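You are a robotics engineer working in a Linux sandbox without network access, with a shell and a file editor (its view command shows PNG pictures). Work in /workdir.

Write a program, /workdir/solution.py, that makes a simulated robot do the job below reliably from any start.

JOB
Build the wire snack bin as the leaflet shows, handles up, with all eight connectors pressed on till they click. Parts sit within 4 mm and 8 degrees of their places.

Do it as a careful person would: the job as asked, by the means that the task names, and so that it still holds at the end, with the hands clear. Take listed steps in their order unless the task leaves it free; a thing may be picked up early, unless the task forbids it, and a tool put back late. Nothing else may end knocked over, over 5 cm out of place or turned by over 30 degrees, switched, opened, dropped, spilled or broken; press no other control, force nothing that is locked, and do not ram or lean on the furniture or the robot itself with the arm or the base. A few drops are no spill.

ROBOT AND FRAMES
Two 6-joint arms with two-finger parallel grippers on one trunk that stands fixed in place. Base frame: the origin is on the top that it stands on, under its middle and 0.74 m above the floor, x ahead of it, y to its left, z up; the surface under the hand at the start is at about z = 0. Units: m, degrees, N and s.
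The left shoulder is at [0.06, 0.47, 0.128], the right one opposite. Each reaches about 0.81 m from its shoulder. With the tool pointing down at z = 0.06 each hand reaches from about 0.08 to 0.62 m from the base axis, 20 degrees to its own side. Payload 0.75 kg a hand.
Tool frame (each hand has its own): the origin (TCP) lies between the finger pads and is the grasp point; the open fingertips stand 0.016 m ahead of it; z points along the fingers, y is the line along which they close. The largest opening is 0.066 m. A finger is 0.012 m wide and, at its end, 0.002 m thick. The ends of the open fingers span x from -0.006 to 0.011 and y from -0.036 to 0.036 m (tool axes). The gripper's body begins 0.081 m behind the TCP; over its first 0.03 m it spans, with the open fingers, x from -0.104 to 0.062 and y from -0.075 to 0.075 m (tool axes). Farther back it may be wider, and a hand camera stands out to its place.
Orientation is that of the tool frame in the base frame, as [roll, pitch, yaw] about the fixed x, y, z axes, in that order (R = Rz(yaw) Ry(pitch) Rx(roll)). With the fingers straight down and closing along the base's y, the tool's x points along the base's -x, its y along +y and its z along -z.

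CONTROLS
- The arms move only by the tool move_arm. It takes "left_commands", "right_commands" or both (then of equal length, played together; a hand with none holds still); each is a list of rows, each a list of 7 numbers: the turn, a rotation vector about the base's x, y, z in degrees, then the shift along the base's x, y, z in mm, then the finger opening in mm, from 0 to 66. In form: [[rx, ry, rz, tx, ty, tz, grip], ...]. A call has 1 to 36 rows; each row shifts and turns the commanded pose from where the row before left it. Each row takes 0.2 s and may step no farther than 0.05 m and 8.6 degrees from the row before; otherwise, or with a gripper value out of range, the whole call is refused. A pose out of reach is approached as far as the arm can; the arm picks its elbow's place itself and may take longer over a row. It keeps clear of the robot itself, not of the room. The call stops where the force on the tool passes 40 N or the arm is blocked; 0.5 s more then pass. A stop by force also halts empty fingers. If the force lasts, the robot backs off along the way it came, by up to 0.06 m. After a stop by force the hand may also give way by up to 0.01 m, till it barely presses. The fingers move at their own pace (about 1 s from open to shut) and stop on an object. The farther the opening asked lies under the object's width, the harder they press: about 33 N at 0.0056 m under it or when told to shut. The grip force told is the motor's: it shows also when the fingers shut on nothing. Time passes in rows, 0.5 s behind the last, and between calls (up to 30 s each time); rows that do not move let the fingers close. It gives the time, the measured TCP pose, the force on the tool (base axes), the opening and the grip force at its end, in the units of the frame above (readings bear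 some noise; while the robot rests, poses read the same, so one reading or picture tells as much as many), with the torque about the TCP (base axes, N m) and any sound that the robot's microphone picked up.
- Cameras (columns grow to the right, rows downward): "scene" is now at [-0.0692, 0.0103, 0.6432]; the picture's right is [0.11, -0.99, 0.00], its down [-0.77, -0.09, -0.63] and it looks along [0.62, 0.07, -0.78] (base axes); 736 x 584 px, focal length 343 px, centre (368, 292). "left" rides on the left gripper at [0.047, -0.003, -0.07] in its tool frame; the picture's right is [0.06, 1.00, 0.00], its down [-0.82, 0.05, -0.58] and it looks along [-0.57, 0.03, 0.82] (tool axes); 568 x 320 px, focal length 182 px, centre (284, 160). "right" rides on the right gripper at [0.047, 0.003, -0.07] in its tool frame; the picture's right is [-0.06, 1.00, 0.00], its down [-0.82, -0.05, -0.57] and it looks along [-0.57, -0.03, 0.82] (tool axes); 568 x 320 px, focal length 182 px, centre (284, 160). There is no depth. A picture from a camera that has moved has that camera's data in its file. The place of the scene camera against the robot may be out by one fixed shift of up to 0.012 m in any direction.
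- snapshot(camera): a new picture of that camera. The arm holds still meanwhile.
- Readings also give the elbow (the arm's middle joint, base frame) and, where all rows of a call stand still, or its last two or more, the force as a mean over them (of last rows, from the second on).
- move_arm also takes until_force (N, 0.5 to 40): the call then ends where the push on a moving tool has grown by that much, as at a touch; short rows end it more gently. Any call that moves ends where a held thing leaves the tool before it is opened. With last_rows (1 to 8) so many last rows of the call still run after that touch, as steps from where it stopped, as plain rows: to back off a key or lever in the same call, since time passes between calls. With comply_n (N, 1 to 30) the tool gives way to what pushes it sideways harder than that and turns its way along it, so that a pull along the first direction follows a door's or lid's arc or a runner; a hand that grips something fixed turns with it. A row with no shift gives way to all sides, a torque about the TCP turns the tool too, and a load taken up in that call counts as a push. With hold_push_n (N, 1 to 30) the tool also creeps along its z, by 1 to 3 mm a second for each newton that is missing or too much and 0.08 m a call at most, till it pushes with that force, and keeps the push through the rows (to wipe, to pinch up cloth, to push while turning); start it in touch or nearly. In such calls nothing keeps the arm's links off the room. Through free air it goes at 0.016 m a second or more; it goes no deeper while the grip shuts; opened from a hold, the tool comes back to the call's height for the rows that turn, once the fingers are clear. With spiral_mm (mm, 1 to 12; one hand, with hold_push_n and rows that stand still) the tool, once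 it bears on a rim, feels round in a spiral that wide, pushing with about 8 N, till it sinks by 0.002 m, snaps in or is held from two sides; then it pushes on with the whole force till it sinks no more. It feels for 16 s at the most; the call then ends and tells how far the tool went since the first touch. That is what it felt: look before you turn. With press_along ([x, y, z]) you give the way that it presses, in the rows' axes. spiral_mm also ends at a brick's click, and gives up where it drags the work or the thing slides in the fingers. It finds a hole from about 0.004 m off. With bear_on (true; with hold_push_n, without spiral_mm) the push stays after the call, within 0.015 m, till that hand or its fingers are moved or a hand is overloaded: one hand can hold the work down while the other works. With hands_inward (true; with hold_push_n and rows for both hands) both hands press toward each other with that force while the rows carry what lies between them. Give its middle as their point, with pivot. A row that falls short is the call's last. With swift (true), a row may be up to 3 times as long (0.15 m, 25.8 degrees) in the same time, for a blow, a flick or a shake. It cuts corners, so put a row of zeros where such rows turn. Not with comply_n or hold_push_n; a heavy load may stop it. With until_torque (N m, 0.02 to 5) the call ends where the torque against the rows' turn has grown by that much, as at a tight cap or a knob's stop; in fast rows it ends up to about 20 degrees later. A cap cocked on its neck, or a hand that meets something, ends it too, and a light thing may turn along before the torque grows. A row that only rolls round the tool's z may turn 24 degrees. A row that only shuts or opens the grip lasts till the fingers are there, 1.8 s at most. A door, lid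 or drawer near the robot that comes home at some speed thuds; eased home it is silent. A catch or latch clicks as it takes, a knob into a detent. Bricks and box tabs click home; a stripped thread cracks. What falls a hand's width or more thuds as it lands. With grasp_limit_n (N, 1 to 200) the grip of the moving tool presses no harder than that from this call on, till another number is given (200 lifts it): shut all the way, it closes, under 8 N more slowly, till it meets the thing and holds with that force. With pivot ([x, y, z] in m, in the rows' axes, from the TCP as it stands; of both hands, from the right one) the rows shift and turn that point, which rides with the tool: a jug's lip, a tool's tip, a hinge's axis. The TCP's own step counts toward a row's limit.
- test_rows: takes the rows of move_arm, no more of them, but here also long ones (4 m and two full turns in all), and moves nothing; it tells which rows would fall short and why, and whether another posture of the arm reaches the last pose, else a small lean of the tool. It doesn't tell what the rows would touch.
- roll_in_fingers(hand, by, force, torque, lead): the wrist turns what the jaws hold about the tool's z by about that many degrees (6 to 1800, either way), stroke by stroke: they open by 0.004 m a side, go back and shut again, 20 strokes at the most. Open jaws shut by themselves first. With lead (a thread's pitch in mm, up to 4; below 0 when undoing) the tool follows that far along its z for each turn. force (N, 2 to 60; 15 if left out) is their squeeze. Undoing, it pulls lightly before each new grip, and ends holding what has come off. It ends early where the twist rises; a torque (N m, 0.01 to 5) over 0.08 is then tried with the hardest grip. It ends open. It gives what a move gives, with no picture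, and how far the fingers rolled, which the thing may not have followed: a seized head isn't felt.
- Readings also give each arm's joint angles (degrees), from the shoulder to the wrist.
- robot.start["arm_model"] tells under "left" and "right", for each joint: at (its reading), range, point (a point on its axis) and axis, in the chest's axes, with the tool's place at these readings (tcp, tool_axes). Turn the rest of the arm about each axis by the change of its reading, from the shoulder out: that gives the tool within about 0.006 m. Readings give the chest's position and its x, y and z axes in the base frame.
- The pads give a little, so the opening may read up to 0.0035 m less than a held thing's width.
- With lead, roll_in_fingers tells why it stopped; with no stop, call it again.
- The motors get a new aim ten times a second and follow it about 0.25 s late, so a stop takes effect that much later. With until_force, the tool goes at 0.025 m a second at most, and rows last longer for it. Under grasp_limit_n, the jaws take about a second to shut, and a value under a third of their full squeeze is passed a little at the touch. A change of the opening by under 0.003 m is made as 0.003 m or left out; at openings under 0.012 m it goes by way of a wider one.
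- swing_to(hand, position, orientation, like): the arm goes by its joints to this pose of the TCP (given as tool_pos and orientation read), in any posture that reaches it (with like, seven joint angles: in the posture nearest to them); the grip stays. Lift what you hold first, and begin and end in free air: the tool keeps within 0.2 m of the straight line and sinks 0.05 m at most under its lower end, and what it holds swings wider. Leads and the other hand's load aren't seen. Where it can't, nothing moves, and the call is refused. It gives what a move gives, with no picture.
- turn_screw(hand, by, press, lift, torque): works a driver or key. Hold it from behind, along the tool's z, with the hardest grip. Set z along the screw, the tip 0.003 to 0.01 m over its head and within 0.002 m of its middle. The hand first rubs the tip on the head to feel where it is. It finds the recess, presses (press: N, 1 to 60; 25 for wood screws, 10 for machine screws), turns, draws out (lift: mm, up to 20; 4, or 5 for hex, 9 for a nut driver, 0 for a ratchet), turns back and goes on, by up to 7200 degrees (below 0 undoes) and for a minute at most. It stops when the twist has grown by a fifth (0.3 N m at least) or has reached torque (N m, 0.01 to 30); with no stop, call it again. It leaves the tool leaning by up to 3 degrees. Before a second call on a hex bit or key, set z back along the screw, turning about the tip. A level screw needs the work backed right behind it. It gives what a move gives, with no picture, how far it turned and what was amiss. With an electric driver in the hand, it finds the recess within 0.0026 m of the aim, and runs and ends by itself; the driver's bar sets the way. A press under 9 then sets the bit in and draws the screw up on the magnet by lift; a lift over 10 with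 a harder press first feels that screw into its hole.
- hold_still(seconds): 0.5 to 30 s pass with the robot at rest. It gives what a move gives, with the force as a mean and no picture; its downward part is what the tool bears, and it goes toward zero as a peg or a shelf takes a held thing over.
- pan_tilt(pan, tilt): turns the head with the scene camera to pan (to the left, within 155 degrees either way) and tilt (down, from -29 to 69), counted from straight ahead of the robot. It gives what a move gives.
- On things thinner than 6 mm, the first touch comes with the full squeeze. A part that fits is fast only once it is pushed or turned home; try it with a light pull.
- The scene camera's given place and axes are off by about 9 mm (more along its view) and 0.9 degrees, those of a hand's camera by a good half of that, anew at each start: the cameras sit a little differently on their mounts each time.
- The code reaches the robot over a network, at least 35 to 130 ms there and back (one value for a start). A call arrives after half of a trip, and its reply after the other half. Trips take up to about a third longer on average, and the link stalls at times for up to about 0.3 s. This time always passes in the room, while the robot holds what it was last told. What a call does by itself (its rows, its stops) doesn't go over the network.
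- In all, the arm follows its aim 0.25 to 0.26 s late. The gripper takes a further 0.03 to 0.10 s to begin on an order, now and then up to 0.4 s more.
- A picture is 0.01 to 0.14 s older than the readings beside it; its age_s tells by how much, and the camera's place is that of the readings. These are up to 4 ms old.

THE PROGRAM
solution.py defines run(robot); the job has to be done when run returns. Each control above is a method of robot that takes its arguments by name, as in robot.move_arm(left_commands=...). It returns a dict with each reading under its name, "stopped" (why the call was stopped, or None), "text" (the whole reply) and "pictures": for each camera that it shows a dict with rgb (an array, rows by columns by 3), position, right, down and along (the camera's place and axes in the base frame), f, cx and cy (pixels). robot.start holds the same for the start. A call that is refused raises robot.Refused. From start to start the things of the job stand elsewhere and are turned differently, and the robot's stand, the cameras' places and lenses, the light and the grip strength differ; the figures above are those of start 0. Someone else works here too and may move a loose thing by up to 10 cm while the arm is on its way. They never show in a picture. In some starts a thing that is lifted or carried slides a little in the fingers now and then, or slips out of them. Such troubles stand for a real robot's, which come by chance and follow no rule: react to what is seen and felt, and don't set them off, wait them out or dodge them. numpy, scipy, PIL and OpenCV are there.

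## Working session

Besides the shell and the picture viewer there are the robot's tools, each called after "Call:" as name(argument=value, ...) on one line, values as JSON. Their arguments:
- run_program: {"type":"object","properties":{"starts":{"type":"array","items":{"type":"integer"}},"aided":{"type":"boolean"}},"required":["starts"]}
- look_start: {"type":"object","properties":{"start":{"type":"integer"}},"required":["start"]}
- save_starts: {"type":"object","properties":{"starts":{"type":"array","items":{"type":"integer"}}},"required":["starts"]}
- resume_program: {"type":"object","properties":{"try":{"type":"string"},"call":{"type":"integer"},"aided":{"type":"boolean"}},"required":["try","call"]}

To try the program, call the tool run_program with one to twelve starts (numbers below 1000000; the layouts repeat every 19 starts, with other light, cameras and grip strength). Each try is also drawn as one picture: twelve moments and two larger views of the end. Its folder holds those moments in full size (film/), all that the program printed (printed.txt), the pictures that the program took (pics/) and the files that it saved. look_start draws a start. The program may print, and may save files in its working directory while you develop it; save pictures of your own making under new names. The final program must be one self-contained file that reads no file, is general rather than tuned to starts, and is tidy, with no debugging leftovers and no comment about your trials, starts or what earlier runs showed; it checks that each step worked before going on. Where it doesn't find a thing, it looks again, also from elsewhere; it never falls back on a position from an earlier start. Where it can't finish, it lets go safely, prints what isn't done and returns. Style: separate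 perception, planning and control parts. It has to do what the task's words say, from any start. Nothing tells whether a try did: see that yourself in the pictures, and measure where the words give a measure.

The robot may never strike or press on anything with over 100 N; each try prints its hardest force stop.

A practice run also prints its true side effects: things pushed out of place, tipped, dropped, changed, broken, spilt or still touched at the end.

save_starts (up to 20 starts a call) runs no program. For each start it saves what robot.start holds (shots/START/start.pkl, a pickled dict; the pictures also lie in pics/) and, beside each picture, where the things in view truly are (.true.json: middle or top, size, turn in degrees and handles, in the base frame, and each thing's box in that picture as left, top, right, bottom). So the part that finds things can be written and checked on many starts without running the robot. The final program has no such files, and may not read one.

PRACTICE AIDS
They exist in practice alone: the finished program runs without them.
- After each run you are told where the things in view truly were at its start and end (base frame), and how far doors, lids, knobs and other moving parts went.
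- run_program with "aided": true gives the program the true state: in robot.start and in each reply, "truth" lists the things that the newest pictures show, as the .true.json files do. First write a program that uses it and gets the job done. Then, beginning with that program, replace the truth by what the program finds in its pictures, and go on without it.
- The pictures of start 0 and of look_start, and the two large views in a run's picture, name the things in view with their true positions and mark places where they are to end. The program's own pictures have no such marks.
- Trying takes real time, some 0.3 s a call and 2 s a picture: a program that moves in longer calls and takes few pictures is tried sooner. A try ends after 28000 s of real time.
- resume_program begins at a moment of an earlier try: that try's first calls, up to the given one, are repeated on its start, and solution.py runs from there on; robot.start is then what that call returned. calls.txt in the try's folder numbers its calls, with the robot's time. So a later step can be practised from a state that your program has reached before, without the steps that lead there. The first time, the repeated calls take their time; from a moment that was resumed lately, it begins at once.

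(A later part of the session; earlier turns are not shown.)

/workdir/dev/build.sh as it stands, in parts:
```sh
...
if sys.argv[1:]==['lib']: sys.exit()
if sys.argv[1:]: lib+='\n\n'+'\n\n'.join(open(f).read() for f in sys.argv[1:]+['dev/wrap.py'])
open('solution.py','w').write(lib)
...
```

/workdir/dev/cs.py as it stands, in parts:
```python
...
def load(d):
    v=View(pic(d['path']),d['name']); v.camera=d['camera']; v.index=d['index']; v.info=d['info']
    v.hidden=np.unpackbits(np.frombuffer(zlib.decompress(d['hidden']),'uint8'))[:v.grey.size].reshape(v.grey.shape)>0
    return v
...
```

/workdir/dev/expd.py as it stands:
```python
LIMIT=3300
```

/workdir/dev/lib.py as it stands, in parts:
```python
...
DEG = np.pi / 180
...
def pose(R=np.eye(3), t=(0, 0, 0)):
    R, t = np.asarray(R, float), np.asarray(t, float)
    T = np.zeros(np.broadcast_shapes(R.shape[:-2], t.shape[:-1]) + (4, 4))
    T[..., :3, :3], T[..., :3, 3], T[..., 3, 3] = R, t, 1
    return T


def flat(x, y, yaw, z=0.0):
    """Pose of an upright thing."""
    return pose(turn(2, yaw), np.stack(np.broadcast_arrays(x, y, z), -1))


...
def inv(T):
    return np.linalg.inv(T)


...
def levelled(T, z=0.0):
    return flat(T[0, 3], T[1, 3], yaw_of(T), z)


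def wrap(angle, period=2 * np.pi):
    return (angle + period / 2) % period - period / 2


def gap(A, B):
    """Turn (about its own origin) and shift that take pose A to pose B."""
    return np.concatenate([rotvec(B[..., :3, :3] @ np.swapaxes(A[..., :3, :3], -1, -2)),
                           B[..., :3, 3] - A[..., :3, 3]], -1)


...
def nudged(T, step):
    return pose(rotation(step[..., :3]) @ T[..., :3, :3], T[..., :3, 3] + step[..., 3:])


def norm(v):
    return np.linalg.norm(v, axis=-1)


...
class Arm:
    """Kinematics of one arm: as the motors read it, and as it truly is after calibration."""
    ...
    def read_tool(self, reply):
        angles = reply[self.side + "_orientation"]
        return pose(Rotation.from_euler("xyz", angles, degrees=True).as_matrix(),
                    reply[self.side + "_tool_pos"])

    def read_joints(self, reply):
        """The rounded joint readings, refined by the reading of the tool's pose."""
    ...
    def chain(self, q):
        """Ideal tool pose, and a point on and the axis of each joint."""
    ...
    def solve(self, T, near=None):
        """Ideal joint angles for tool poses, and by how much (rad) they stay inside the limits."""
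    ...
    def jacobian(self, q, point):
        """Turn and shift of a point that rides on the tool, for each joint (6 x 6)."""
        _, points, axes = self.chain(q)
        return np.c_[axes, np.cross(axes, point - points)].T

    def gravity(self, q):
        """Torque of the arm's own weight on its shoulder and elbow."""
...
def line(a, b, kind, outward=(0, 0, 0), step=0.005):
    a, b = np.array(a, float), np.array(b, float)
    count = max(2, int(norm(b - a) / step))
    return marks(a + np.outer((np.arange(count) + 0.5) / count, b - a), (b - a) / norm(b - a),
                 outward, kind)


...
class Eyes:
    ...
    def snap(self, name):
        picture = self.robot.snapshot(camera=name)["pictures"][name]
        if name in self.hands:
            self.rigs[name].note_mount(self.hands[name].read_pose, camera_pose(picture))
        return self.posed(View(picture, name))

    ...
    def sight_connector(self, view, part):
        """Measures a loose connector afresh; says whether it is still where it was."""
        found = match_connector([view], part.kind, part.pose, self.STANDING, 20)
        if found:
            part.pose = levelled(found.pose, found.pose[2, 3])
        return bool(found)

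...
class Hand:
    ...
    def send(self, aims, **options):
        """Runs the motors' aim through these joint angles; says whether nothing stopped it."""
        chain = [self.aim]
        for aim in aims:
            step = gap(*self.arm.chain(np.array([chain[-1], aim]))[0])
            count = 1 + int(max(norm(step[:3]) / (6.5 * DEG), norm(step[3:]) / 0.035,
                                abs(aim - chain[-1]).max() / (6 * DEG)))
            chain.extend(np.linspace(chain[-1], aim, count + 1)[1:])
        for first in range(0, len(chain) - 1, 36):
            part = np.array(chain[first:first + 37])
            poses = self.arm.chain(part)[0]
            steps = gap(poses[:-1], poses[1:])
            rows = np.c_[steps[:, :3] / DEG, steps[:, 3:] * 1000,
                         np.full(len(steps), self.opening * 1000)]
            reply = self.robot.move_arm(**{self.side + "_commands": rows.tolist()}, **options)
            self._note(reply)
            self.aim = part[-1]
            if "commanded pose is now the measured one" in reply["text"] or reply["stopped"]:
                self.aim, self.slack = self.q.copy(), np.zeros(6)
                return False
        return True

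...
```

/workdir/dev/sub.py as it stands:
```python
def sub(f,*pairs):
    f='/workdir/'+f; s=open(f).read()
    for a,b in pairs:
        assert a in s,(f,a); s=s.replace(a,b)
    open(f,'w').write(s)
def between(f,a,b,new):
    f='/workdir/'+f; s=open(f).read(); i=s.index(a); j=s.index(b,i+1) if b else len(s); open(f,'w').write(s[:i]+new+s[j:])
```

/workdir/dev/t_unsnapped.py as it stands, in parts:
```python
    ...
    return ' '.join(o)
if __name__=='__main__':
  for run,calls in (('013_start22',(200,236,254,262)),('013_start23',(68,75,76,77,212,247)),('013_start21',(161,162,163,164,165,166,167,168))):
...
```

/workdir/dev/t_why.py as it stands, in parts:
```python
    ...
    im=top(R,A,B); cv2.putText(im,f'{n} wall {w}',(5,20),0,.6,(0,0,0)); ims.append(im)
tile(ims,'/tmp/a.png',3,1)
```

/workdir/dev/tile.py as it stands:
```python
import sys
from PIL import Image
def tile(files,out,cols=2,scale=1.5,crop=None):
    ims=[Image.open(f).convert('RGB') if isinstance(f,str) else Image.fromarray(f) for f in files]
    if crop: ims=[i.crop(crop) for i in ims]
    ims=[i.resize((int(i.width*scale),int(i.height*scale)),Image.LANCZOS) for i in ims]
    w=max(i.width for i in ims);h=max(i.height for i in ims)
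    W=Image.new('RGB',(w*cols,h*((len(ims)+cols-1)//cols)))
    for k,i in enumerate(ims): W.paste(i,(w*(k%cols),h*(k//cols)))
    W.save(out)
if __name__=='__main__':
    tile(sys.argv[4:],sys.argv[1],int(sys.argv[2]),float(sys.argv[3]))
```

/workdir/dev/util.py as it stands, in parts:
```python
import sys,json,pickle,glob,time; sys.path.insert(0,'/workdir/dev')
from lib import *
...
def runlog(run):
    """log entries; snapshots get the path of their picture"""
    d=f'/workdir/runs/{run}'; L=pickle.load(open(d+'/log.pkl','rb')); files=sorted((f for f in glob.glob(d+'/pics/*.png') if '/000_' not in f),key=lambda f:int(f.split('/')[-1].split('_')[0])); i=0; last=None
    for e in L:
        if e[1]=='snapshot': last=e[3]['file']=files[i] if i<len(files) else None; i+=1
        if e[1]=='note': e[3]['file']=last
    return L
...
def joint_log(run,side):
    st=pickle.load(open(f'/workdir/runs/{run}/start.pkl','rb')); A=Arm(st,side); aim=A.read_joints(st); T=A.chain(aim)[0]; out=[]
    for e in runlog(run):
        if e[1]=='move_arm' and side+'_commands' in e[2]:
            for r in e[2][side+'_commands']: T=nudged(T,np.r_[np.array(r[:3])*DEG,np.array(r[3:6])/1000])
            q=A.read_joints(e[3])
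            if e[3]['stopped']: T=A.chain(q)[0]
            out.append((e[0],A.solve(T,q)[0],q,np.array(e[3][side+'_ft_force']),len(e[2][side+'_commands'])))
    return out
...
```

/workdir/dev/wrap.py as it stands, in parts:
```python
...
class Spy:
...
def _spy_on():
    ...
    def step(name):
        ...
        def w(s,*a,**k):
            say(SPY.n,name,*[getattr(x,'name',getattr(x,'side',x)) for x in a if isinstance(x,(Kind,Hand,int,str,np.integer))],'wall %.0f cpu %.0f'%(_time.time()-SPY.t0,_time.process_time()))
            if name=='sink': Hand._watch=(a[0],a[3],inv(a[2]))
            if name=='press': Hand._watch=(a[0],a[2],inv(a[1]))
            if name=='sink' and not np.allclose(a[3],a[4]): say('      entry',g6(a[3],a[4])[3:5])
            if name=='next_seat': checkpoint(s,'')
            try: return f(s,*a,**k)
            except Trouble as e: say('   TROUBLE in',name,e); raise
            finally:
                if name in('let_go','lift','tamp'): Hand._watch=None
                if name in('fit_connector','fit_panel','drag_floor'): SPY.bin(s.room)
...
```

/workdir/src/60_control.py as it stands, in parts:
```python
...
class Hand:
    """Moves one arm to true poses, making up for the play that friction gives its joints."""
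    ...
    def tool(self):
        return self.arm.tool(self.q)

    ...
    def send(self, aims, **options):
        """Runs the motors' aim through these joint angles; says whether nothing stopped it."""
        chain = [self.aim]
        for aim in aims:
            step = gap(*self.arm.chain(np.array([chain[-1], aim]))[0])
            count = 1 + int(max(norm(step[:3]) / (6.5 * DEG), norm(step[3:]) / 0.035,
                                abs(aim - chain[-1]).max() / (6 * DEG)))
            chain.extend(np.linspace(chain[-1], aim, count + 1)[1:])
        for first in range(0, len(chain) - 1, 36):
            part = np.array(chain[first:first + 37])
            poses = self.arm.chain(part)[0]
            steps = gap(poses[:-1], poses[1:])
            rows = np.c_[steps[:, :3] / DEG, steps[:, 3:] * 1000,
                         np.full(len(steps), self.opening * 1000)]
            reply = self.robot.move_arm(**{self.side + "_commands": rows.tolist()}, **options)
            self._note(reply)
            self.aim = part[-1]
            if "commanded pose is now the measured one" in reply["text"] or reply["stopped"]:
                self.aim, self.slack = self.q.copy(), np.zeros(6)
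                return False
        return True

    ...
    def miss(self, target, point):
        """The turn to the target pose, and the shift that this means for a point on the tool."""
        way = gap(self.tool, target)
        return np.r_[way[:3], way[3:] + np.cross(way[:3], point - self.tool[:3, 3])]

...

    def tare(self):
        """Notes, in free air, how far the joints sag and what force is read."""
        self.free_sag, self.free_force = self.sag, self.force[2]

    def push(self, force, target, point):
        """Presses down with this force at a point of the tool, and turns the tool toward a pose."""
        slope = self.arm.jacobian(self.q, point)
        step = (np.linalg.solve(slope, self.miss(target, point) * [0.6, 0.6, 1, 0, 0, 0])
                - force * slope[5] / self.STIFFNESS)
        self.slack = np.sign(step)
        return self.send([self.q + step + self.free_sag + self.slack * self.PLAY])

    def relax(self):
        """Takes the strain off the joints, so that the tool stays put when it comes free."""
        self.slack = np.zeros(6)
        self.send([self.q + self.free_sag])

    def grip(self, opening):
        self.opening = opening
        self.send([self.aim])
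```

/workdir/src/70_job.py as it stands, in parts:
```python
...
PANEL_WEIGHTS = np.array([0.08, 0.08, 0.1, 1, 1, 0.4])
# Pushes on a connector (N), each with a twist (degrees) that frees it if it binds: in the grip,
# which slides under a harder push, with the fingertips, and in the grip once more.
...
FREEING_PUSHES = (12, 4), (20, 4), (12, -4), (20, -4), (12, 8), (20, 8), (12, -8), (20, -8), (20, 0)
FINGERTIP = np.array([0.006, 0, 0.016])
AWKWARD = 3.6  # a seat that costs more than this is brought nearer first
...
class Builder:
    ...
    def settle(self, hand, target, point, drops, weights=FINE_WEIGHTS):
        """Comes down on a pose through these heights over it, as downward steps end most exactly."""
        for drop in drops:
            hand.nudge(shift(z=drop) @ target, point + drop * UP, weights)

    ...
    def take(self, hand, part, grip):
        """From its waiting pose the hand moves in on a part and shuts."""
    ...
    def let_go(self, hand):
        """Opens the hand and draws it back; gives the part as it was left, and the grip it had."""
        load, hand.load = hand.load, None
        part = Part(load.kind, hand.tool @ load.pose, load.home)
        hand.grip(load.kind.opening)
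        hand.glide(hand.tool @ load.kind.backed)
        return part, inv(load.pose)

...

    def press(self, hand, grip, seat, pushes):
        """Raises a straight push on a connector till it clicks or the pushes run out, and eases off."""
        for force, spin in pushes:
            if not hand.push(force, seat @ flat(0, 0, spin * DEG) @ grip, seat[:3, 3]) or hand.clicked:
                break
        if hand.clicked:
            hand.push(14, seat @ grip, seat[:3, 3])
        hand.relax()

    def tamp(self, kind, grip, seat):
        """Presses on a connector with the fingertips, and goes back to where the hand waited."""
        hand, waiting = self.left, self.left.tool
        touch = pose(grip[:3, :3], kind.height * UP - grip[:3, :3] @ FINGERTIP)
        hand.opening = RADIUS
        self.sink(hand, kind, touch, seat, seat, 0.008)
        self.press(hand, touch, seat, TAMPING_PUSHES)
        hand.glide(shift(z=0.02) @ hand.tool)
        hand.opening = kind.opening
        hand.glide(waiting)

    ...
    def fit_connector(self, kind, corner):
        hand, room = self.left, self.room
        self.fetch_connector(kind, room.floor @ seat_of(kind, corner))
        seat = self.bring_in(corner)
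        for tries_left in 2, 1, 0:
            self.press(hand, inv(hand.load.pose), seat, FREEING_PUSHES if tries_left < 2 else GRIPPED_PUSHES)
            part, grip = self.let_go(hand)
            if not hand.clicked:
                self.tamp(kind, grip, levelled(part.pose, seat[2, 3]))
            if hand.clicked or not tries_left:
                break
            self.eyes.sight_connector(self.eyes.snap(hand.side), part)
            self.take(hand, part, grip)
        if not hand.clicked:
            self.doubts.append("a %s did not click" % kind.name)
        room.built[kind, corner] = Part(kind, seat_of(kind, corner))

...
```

```bash
cd /workdir && cat src/20_arm.py | sed -n 1,125p
```

```text
class Arm:
    """Kinematics of one arm: as the motors read it, and as it truly is after calibration."""

    # joint offsets (6), give under gravity (2), tilt (2) and shift (3) of its foot,
    # turn (3) and shift (3) of its camera: how large each may be
    SPREAD = np.r_[np.array([1.0, 1.0, 1.0, 3.0, 2.5, 2.0]) * DEG, [0.08 * DEG] * 2,
                   [0.5 * DEG] * 2, [0.004] * 3, [0.7 * DEG] * 3, [0.005] * 3]
    WEIGHTS = np.array([8.0, 5.0, 3.5, 6.0])  # N: upper arm, two halves of the forearm, hand
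    LIVE = [0, 1, 3, 4, 5, 6]  # the readings list a joint that this arm lacks

    def __init__(self, start, side):
        model = start["arm_model"][side]
        points = np.array(model["point"])[self.LIVE] + start["chest position"]
        self.side = side
        self.shoulder = points[1]
        up = np.sign(model["axis"][0][2])
        self.signs = np.array([up, 1, 1, up, 1, up])
        self.limits = np.sort(np.array(model["range"])[self.LIVE] * self.signs[:, None]) * DEG
        at = np.array(model["at"])[self.LIVE] * self.signs * DEG
        upper = (points[2] - points[1]) @ turn(2, at[0]) @ turn(1, at[1])
        self.upper = np.round(upper, 2) * [1, 0, 1]
        self.fore = round(norm(points[4] - points[2]), 2)
        self.hand = round(norm(np.array(model["tcp"]) + start["chest position"] - points[4]), 2)
        self.told_mount = inv(self.read_tool(start)) @ camera_pose(start["pictures"][side])
        self.mount_count = 1
        self.errors = np.zeros(len(self.SPREAD))

    def read_tool(self, reply):
        angles = reply[self.side + "_orientation"]
        return pose(Rotation.from_euler("xyz", angles, degrees=True).as_matrix(),
                    reply[self.side + "_tool_pos"])

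    def read_joints(self, reply):
        """The rounded joint readings, refined by the reading of the tool's pose."""
        q = np.array(reply[self.side + "_joint angles"])[self.LIVE] * self.signs * DEG
        T = self.chain(q)[0]
        slope = self.jacobian(q, T[:3, 3])
        weighed = slope.T @ leeway(0.06, 0.2)
        return q + np.linalg.solve(weighed @ slope + np.eye(6) / (0.03 * DEG) ** 2,
                                   weighed @ gap(T, self.read_tool(reply)))

    def chain(self, q):
        """Ideal tool pose, and a point on and the axis of each joint."""
        q = np.asarray(q)
        waist = turn(2, q[..., 0])
        fore = waist @ turn(1, q[..., 1] + q[..., 2])
        rolled = fore @ turn(2, q[..., 3])
        R = rolled @ turn(1, q[..., 4]) @ turn(2, q[..., 5])
        elbow = self.shoulder + waist @ turn(1, q[..., 1]) @ self.upper
        wrist = elbow + self.fore * fore[..., 2]
        root = np.broadcast_to(self.shoulder, elbow.shape)
        points = np.stack([root, root, elbow, wrist, wrist, wrist], -2)
        axes = np.stack([waist[..., 2], waist[..., 1], waist[..., 1], fore[..., 2],
                         rolled[..., 1], R[..., 2]], -2)
        return pose(R, wrist + self.hand * R[..., 2]), points, axes

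    def solve(self, T, near=None):
        """Ideal joint angles for tool poses, and by how much (rad) they stay inside the limits."""
        d = T[..., :3, 3] - self.hand * T[..., :3, 2] - self.shoulder
        a, b, far = norm(self.upper), self.fore, norm(d)
        crook = np.arctan2(self.upper[0], self.upper[2])
        cosine = (far ** 2 - a * a - b * b) / (2 * a * b)
        bend = np.arccos(np.clip(cosine, -1, 1))
        q0 = np.arctan2(d[..., 1], d[..., 0])
        q1 = (np.arctan2(norm(d[..., :2]), d[..., 2]) - crook
              - np.arctan2(b * np.sin(bend), a + b * np.cos(bend)))
        q2 = bend + crook
        W = np.swapaxes(turn(2, q0) @ turn(1, q1 + q2), -1, -2) @ T[..., :3, :3]
        q = np.stack([q0, q1, q2, np.arctan2(W[..., 1, 2], W[..., 0, 2]),
                      np.arccos(np.clip(W[..., 2, 2], -1, 1)),
                      np.arctan2(W[..., 2, 1], -W[..., 2, 0])], -1)
        if near is not None:
            q = near + wrap(q - near)
        room = np.minimum(q - self.limits[:, 0], self.limits[:, 1] - q).min(-1)
        stretch = np.where(cosine > 1, 1 - cosine, bend) - 8 * DEG
        return q, np.minimum(room, np.minimum(stretch, q[..., 4] - 10 * DEG))

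    def jacobian(self, q, point):
        """Turn and shift of a point that rides on the tool, for each joint (6 x 6)."""
        _, points, axes = self.chain(q)
        return np.c_[axes, np.cross(axes, point - points)].T

    def gravity(self, q):
        """Torque of the arm's own weight on its shoulder and elbow."""
        T, points, axes = self.chain(q)
        root, elbow, wrist = points[..., 1, :], points[..., 2, :], points[..., 3, :]
        centres = np.stack([0.3 * root + 0.7 * elbow, 0.7 * elbow + 0.3 * wrist,
                            0.2 * elbow + 0.8 * wrist, 0.55 * wrist + 0.45 * T[..., :3, 3]], -2)
        out = (centres * np.cross(axes[..., 1, :], UP)[..., None, :]).sum(-1)
        outs = (points[..., 1:3, :] * np.cross(axes[..., 1, :], UP)[..., None, :]).sum(-1)
        return np.stack([(out - outs[..., :1]) @ self.WEIGHTS,
                         (out - outs[..., 1:])[..., 1:] @ self.WEIGHTS[1:]], -1)

    def _bent(self, q, errors):
        bent = np.zeros(np.shape(q)) + errors[:6]
        bent[..., 1:3] += errors[6:8] * (self.gravity(q) - [6.0, 3.0])
        return bent

    def _footing(self, errors):
        R = turn(0, errors[8]) @ turn(1, errors[9])
        return pose(R, self.shoulder - R @ self.shoulder + errors[10:13])

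    def tool(self, q, errors=None):
        """True tool pose at these readings."""
        errors = self.errors if errors is None else errors
        return self._footing(errors) @ self.chain(q + self._bent(q, errors))[0]

    def mount(self, errors=None):
        """True camera pose in the tool frame."""
        return nudged(self.told_mount, (self.errors if errors is None else errors)[13:])

    def note_mount(self, tool, camera):
        """Averages the noise out of the told place of the camera on the hand."""
        self.mount_count += 1
        self.told_mount = nudged(self.told_mount,
                                 gap(self.told_mount, inv(tool) @ camera) / self.mount_count)

    def camera(self, told, errors=None):
        """True camera pose for the one that is told with a picture."""
        return self.tool(self.solve(told @ inv(self.told_mount))[0], errors) @ self.mount(errors)

    def joints(self, T, near=None):
        """Readings that put the true tool at T, and their room to the limits."""
        q, room = self.solve(inv(self._footing(self.errors)) @ T, near)
        q = q - self._bent(q, self.errors)
```

```bash
cd /workdir && cat > dev/ident.py <<'P'
import sys,pickle,re; sys.path.insert(0,'/workdir/dev')
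from util import *
def states(run,side='left'):
    st=pickle.load(open(f'/workdir/runs/{run}/start.pkl','rb')); A=Arm(st,side); T=A.read_tool(st); q0=A.read_joints(st); out=[]; reset=False
    for e in runlog(run):
        if e[1]=='move_arm' and side+'_commands' in e[2]:
            for r in e[2][side+'_commands']: T=nudged(T,np.r_[np.array(r[:3])*DEG,np.array(r[3:6])/1000])
            q=A.read_joints(e[3]); R=A.read_tool(e[3])
            if 'now the measured' in e[3]['text']: T=R; reset=True
            J=A.jacobian(q,A.chain(q)[0][:3,3])
            lag=A.solve(nudged(A.chain(q)[0],gap(R,T)),q)[0]-q
            W=np.r_[e[3][side+'_torque'],e[3][side+'_ft_force']]
            out.append(dict(n=e[0],q=q,dq=q-q0,lag=lag,tau=-J.T@W,W=W,J=J,g=A.gravity(q),reset=reset,T=T.copy(),R=R)); q0=q
    return out
def scatter_plot(sets,xr,yr,title,size=420):
    img=np.full((size,size,3),255,'uint8')
    f=lambda x,y:(int((x-xr[0])/(xr[1]-xr[0])*size),int(size-(y-yr[0])/(yr[1]-yr[0])*size))
    for v in range(int(xr[0]),int(xr[1])+1): cv2.line(img,f(v,yr[0]),f(v,yr[1]),(0,0,0) if v==0 else (225,225,225))
    st=1 if yr[1]<6 else 5
    for v in range(-30,40,st): cv2.line(img,f(xr[0],v),f(xr[1],v),(0,0,0) if v==0 else (225,225,225))
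    for pts,c in sets:
        for x,y in pts: cv2.circle(img,f(x,y),2,c,-1)
    cv2.putText(img,title+' grid %d'%st,(5,15),0,.5,(0,0,0)); return img
if __name__=='__main__':
    S=states(sys.argv[1]); ims=[]
    for j in range(6):
        sets=[([(s['lag'][j]/DEG,s['tau'][j]) for s in S if cond(s['dq'][j]/DEG)],c) for cond,c in((lambda d:d>.08,(0,0,220)),(lambda d:d<-.08,(220,0,0)),(lambda d:abs(d)<=.08,(0,160,0)))]
        ims.append(scatter_plot(sets,(-4,6),(-8,24) if j in(1,2) else (-4,5),'joint %d'%j))
    cv2.imwrite('/tmp/a.png',np.vstack([np.hstack(ims[:3]),np.hstack(ims[3:])]))
P
python dev/ident.py 013_start21
```

```text
(no output)
```

View /tmp/a.png

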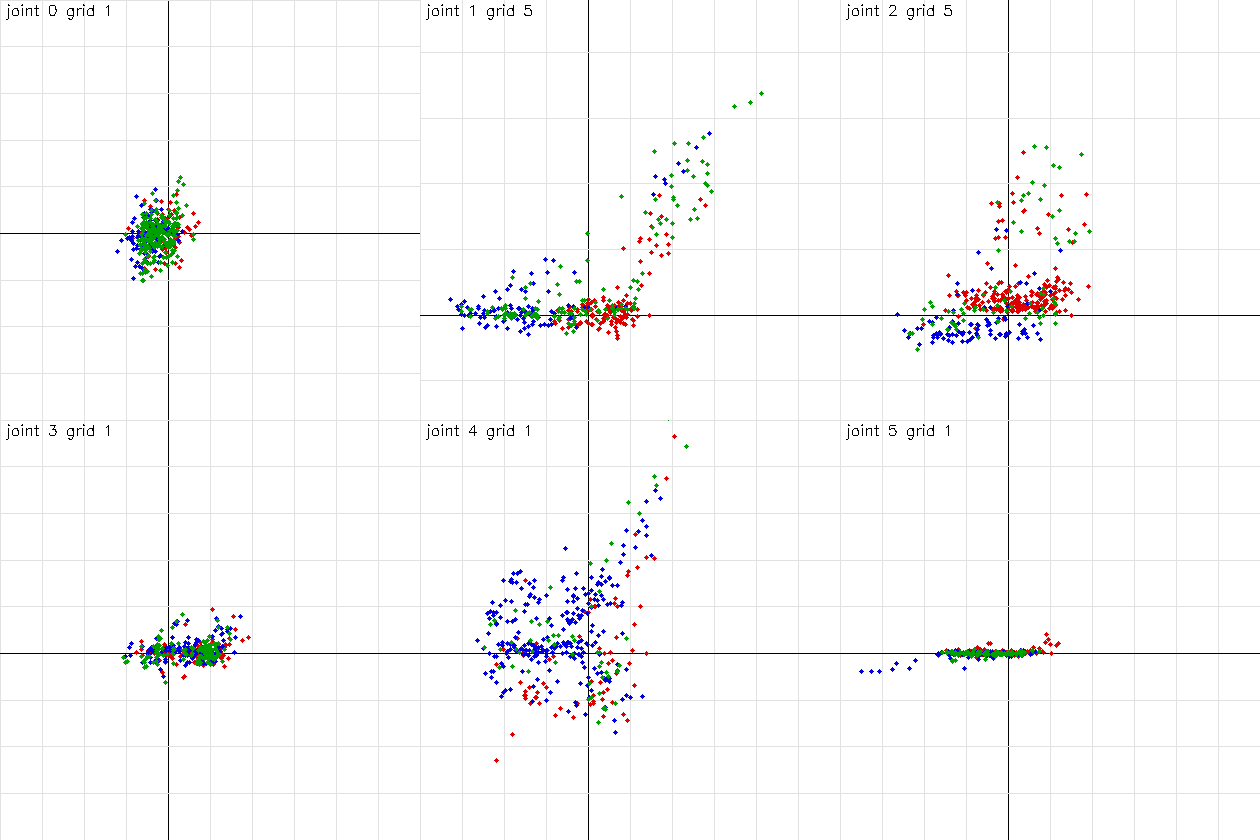

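```bash
cd /workdir && python - <<'P'
import sys; sys.path.insert(0,'dev')
from sub import sub,between
between('src/60_control.py','    def tare(self):','    def relax(self):','''    def tare(self):
        """Notes, in free air, how far the joints sag and what force is read."""
        self.free_sag, self.free_force = self.sag, self.force[2]

    def push(self, forces, point):
        """Bears down at a point of the tool with these forces in turn, till one after a click.

        Each joint is aimed past its place by as much as its share of the load takes, so that the
        tool does not swerve; what the big joints then fall short by is made up in the next step."""
        anchor, trim = self.tool, np.r_[0, self.PLAY[1], 0, 0, 0, 0]
        for force in forces:
            slope, last = self.arm.jacobian(self.q, point), self.clicked
            back = np.linalg.solve(slope, self.miss(anchor, point) * [1, 1, 1, 1, 1, 0])
            load = -force * slope[5]
            if not self.send([self.q + back + self.free_sag + load / self.STIFFNESS + trim]) or last:
                break
            felt = -self.force @ self.arm.jacobian(self.q, self.tool[:3, 3])[3:]
            trim[1:3] += 0.6 * ((load - felt) / self.STIFFNESS)[1:3]
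        self.relax()

''')
sub('src/60_control.py',('''            step = gap(*self.arm.chain(np.array([chain[-1], aim]))[0])
            count = 1 + int(max(norm(step[:3]) / (6.5 * DEG), norm(step[3:]) / 0.035,
                                abs(aim - chain[-1]).max() / (6 * DEG)))
''','''            poses = self.arm.chain(np.linspace(chain[-1], aim, 9))[0]
            pace = 8 * gap(poses[:-1], poses[1:])
            count = 1 + int(max(norm(pace[:, :3]).max() / (7 * DEG), norm(pace[:, 3:]).max() / 0.04,
                                abs(aim - chain[-1]).max() / (6 * DEG)))
'''))
between('src/70_job.py','# Pushes on a connector','FINGERTIP','''# Pushes on a connector (N): in the grip, which slides under a harder one, and with the fingertips.
GRIPPED_PUSHES = 10, 15, 19, 22, 24, 24
TAMPING_PUSHES = 12, 19, 25, 29, 32, 32
''')
between('src/70_job.py','    def press(self','    def tamp(','''    def press(self, hand, seat, pushes):
        hand.push(pushes, seat[:3, 3])

''')
sub('src/70_job.py',('self.press(hand, touch, seat, TAMPING_PUSHES)','self.press(hand, seat, TAMPING_PUSHES)'))
between('src/70_job.py','        for tries_left in 2, 1, 0:','        if not hand.clicked:\n            self.doubts','''        for spin in 4, -4, 0, None:
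            self.press(hand, seat, GRIPPED_PUSHES)
            part, grip = self.let_go(hand)
            if not hand.clicked:
                self.tamp(kind, grip, levelled(part.pose, seat[2, 3]))
            if hand.clicked or spin is None:
                break
            self.eyes.sight_connector(self.eyes.snap(hand.side), part)
            self.take(hand, part, grip)
            self.settle(hand, levelled(part.pose, part.pose[2, 3]) @ flat(0, 0, spin * DEG) @ grip, seat[:3, 3], (0, 0))
''')
sub('dev/wrap.py',("if name=='press': Hand._watch=(a[0],a[2],inv(a[1]))","if name=='press' and a[0].load: Hand._watch=(a[0],a[1],a[0].load.pose)"))
P
dev/build.sh dev/expd.py; cat src/36_connectors.py src/33_plan.py
```

```text
def connector_outline(kind, eye):
    """Line model of a connector's rims and sides, whatever its turn about its axis."""
    edge = DARK_EDGE if kind is FOOT else ANY_EDGE
    out = spokes(48)
    facing = out @ eye > RADIUS
    model = [marks(RADIUS * out[rows] + z * UP, np.cross(UP, out[rows]), out[rows], edge)
             for rows, z in ((facing, 0), (~facing | (kind is TOP), kind.rim))]
    away = norm(eye[:2])
    if away > 1.5 * RADIUS:
        for angle in np.arctan2(eye[1], eye[0]) + np.array([-1, 1]) * np.arccos(RADIUS / away):
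            side = turn(2, angle)[:, 0]
            model.append(line(RADIUS * side + 0.003 * UP, RADIUS * side + (kind.rim - 0.003) * UP,
                              edge, side, 0.003))
    return np.vstack(model)


def slot_edges(kind, eye):
    """Line model of the mouths of those slots that face the eye."""
    model = [np.zeros((0, 10))]
    for angle, way in product(np.arange(4) * np.pi / 2, (-1, 1)):
        out, round_it, _ = turn(2, angle + way * WIRE / RADIUS).T
        sight = eye - RADIUS * out - np.mean(kind.slots) * UP
        if sight @ out > max(0.25 * norm(sight[:2]), 0.12 * norm(sight)):
            a, b = (RADIUS * out + z * UP for z in np.add(kind.slots, [0.002, -0.002]))
            model.append(line(a, b, DARK_EDGE if kind is FOOT else ANY_EDGE, way * round_it, 0.0015))
    return np.vstack(model)


def connector_shape(kind, eye):
    outline = connector_outline(kind, eye)
    notched = (abs(outline[:, :2]).min(1) < 0.0055) & (outline[:, 2] == kind.rim * (kind is FOOT))
    return np.vstack([outline[~notched], slot_edges(kind, eye)])


def slot_yaw(views, kind, T):
    """The turn about its axis that lays a connector's slots best on edges, and how well."""
    yaws, scores = span(45, 2)[1:] * DEG, []
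    for yaw in yaws:
        turned, total, count = T @ flat(0, 0, yaw), 0, 4
        for view in views:
            model = slot_edges(kind, (view.eye - T[:3, 3]) @ turned[:3, :3])
            if len(model):
                _, _, weight, seen = follow_marks(view, carried(turned, model), 1.5)
                total, count = total + weight.sum(), count + seen.sum()
        scores.append(total / count)
    scores = np.array(scores)
    scores = (2 * scores + np.roll(scores, 1) + np.roll(scores, -1)) / 4
    return yaws[scores.argmax()], scores.max() - np.median(scores)


def seek_connectors(views, spots):
    """Those spots where the pictures that show them have the outline of an upright connector."""
    total, seen = np.zeros((2, len(spots))), np.zeros(len(spots))
    for view in views:
        image = cv2.GaussianBlur(np.log(view.rgb + 20), (0, 0), 1.0)
        slopes = [cv2.Sobel(image, cv2.CV_32F, *order) / 8 for order in ((1, 0), (0, 1))]
        rows = np.flatnonzero(view.shows(view.project(spots + 0.016 * UP)[0]))
        seen[rows] += 1
        for (k, kind), out in product(enumerate((FOOT, TOP)), spokes(20)):
            points = spots[rows] + RADIUS * out
            points[:, 2] += kind.rim * ((view.eye - points) @ out < 0)
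            pixels = view.project(points)[0]
            along = view.project(points + 0.001 * np.cross(UP, out))[0] - pixels
            along /= norm(along)[:, None] + 1e-9
            du, dv = (sample(slope, pixels) for slope in slopes)
            across = norm(du * along[:, 1:] - dv * along[:, :1])
            lengthwise = norm(du * along[:, :1] + dv * along[:, 1:])
            total[k, rows] += np.tanh((across - lengthwise) / 0.04) * view.shows(pixels) / 20
    score, found = total.max(0) / (seen + 0.5), []
    while score.max() > 0.2 and len(found) < 20:
        found.append(spots[score.argmax()])
        score[norm(spots - found[-1]) < 1.6 * RADIUS] = 0
    return [flat(x, y, 0, z) for x, y, z in found]


def connector_kind(views, T):
    """A foot is black and a top connector grey, against what lies around it."""
    ratios = []
    for view in views:
        top, around = (view.project(place(T, spokes(16) * radius + z * UP))[0]
                       for radius, z in ((0.011, 0.029), (0.035, 0)))
        if view.shows(top).all():
            ratios.append(np.median(sample(view.grey, top))
                          / np.percentile(sample(view.grey, around), 80))
    return FOOT if ratios and min(ratios) < 0.36 else TOP


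def match_connector(views, kind, guess, prior, tries=0):
    """A connector's pose, or None."""
    found = best_match(views, partial(connector_outline, kind), guess, prior, (5, 3, 2),
                       scatter(guess, prior, tries))
    if found.share < 0.45:
        return None
    yaw, contrast = slot_yaw(views, kind, found.pose)
    spin = flat(0, 0, yaw)
    found = match(views, partial(connector_shape, kind), guess @ spin, prior, (2, 2),
                  found.pose @ spin)
    return found if contrast > 0.12 and found.count > 25 and found.share > 0.6 else None
class PlanView:
    """A picture laid on a level plane, to seek flat patterns in; its rows run along x."""

    def __init__(self, view, centre, reach, half, z, cell):
        self.steps = span(round(half / cell) * cell, cell)
        steps = span(reach + half, cell)
        self.points = grid(centre[0] + steps, centre[1] + steps, z).reshape(len(steps), -1, 3)
        pixels, depth = view.project(self.points)
        self.seen = view.shows(pixels) & (depth > 0.01)
        self.rgb = sample(view.rgb, pixels) * self.seen[..., None]

    def seek(self, image, pattern, yaws):
        """Where the pattern (inner and outer weights at local points) fits best at each yaw."""
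        size, found = len(self.steps), []
        for yaw in yaws:
            local = grid(self.steps, self.steps) @ turn(2, yaw)[:2, :2]
            inner, outer = pattern(local.reshape(size, size, 2))
            weights = inner / inner.sum() - 1.3 * outer / outer.sum()
            score = cv2.matchTemplate(np.float32(image), np.float32(weights), cv2.TM_CCORR)
            i, j = np.unravel_index(score.argmax(), score.shape)
            found.append((score[i, j], *self.points[i + size // 2, j + size // 2, :2], yaw))
        return [flat(*row[1:]) for row in sorted(found, reverse=True)]


LYING_FLAT = leeway([0.2, 0.2, 5], [15, 15, 1])


def find_rectangle(view, size, centre, reach, yaws, sides=4):
    """A pale tray or plate on the wood; with three sides, the one toward +x may be hidden."""
    half = np.array(size[:2]) / 2
    plan = PlanView(view, centre, reach, norm(half) + 0.03, size[2], 0.005)
    blue = plan.rgb[..., 2] / (plan.rgb[..., 0] + 1)
    wood = np.percentile(blue[plan.seen], 30)
    pale = np.clip((blue - wood) / (0.9 - wood) * 2 - 1, -1, 1) * (plan.rgb[..., 0] > 70)

    def pattern(local):
        out = (abs(local) - half).max(-1)
        counts = (local[..., 0] < 0.5 * half[0]) | (sides == 4)
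        return 1.0 * ((out < 0) & (out > -0.025) & counts), 1.0 * ((out > 0) & (out < 0.025) & counts)

    corners = np.c_[half * [[1, 1], [-1, 1], [-1, -1], [1, -1]], np.full(4, size[2])]
    model = np.vstack([line(corners[i], corners[(i + 1) % 4], ANY_EDGE, step=0.01)
                       for i in range(sides)])
    found = match([view], lambda eye: model, plan.seek(pale, pattern, yaws)[0], LYING_FLAT, (4, 3, 2))
    return levelled(found.pose) if found.share > 0.35 else None
```

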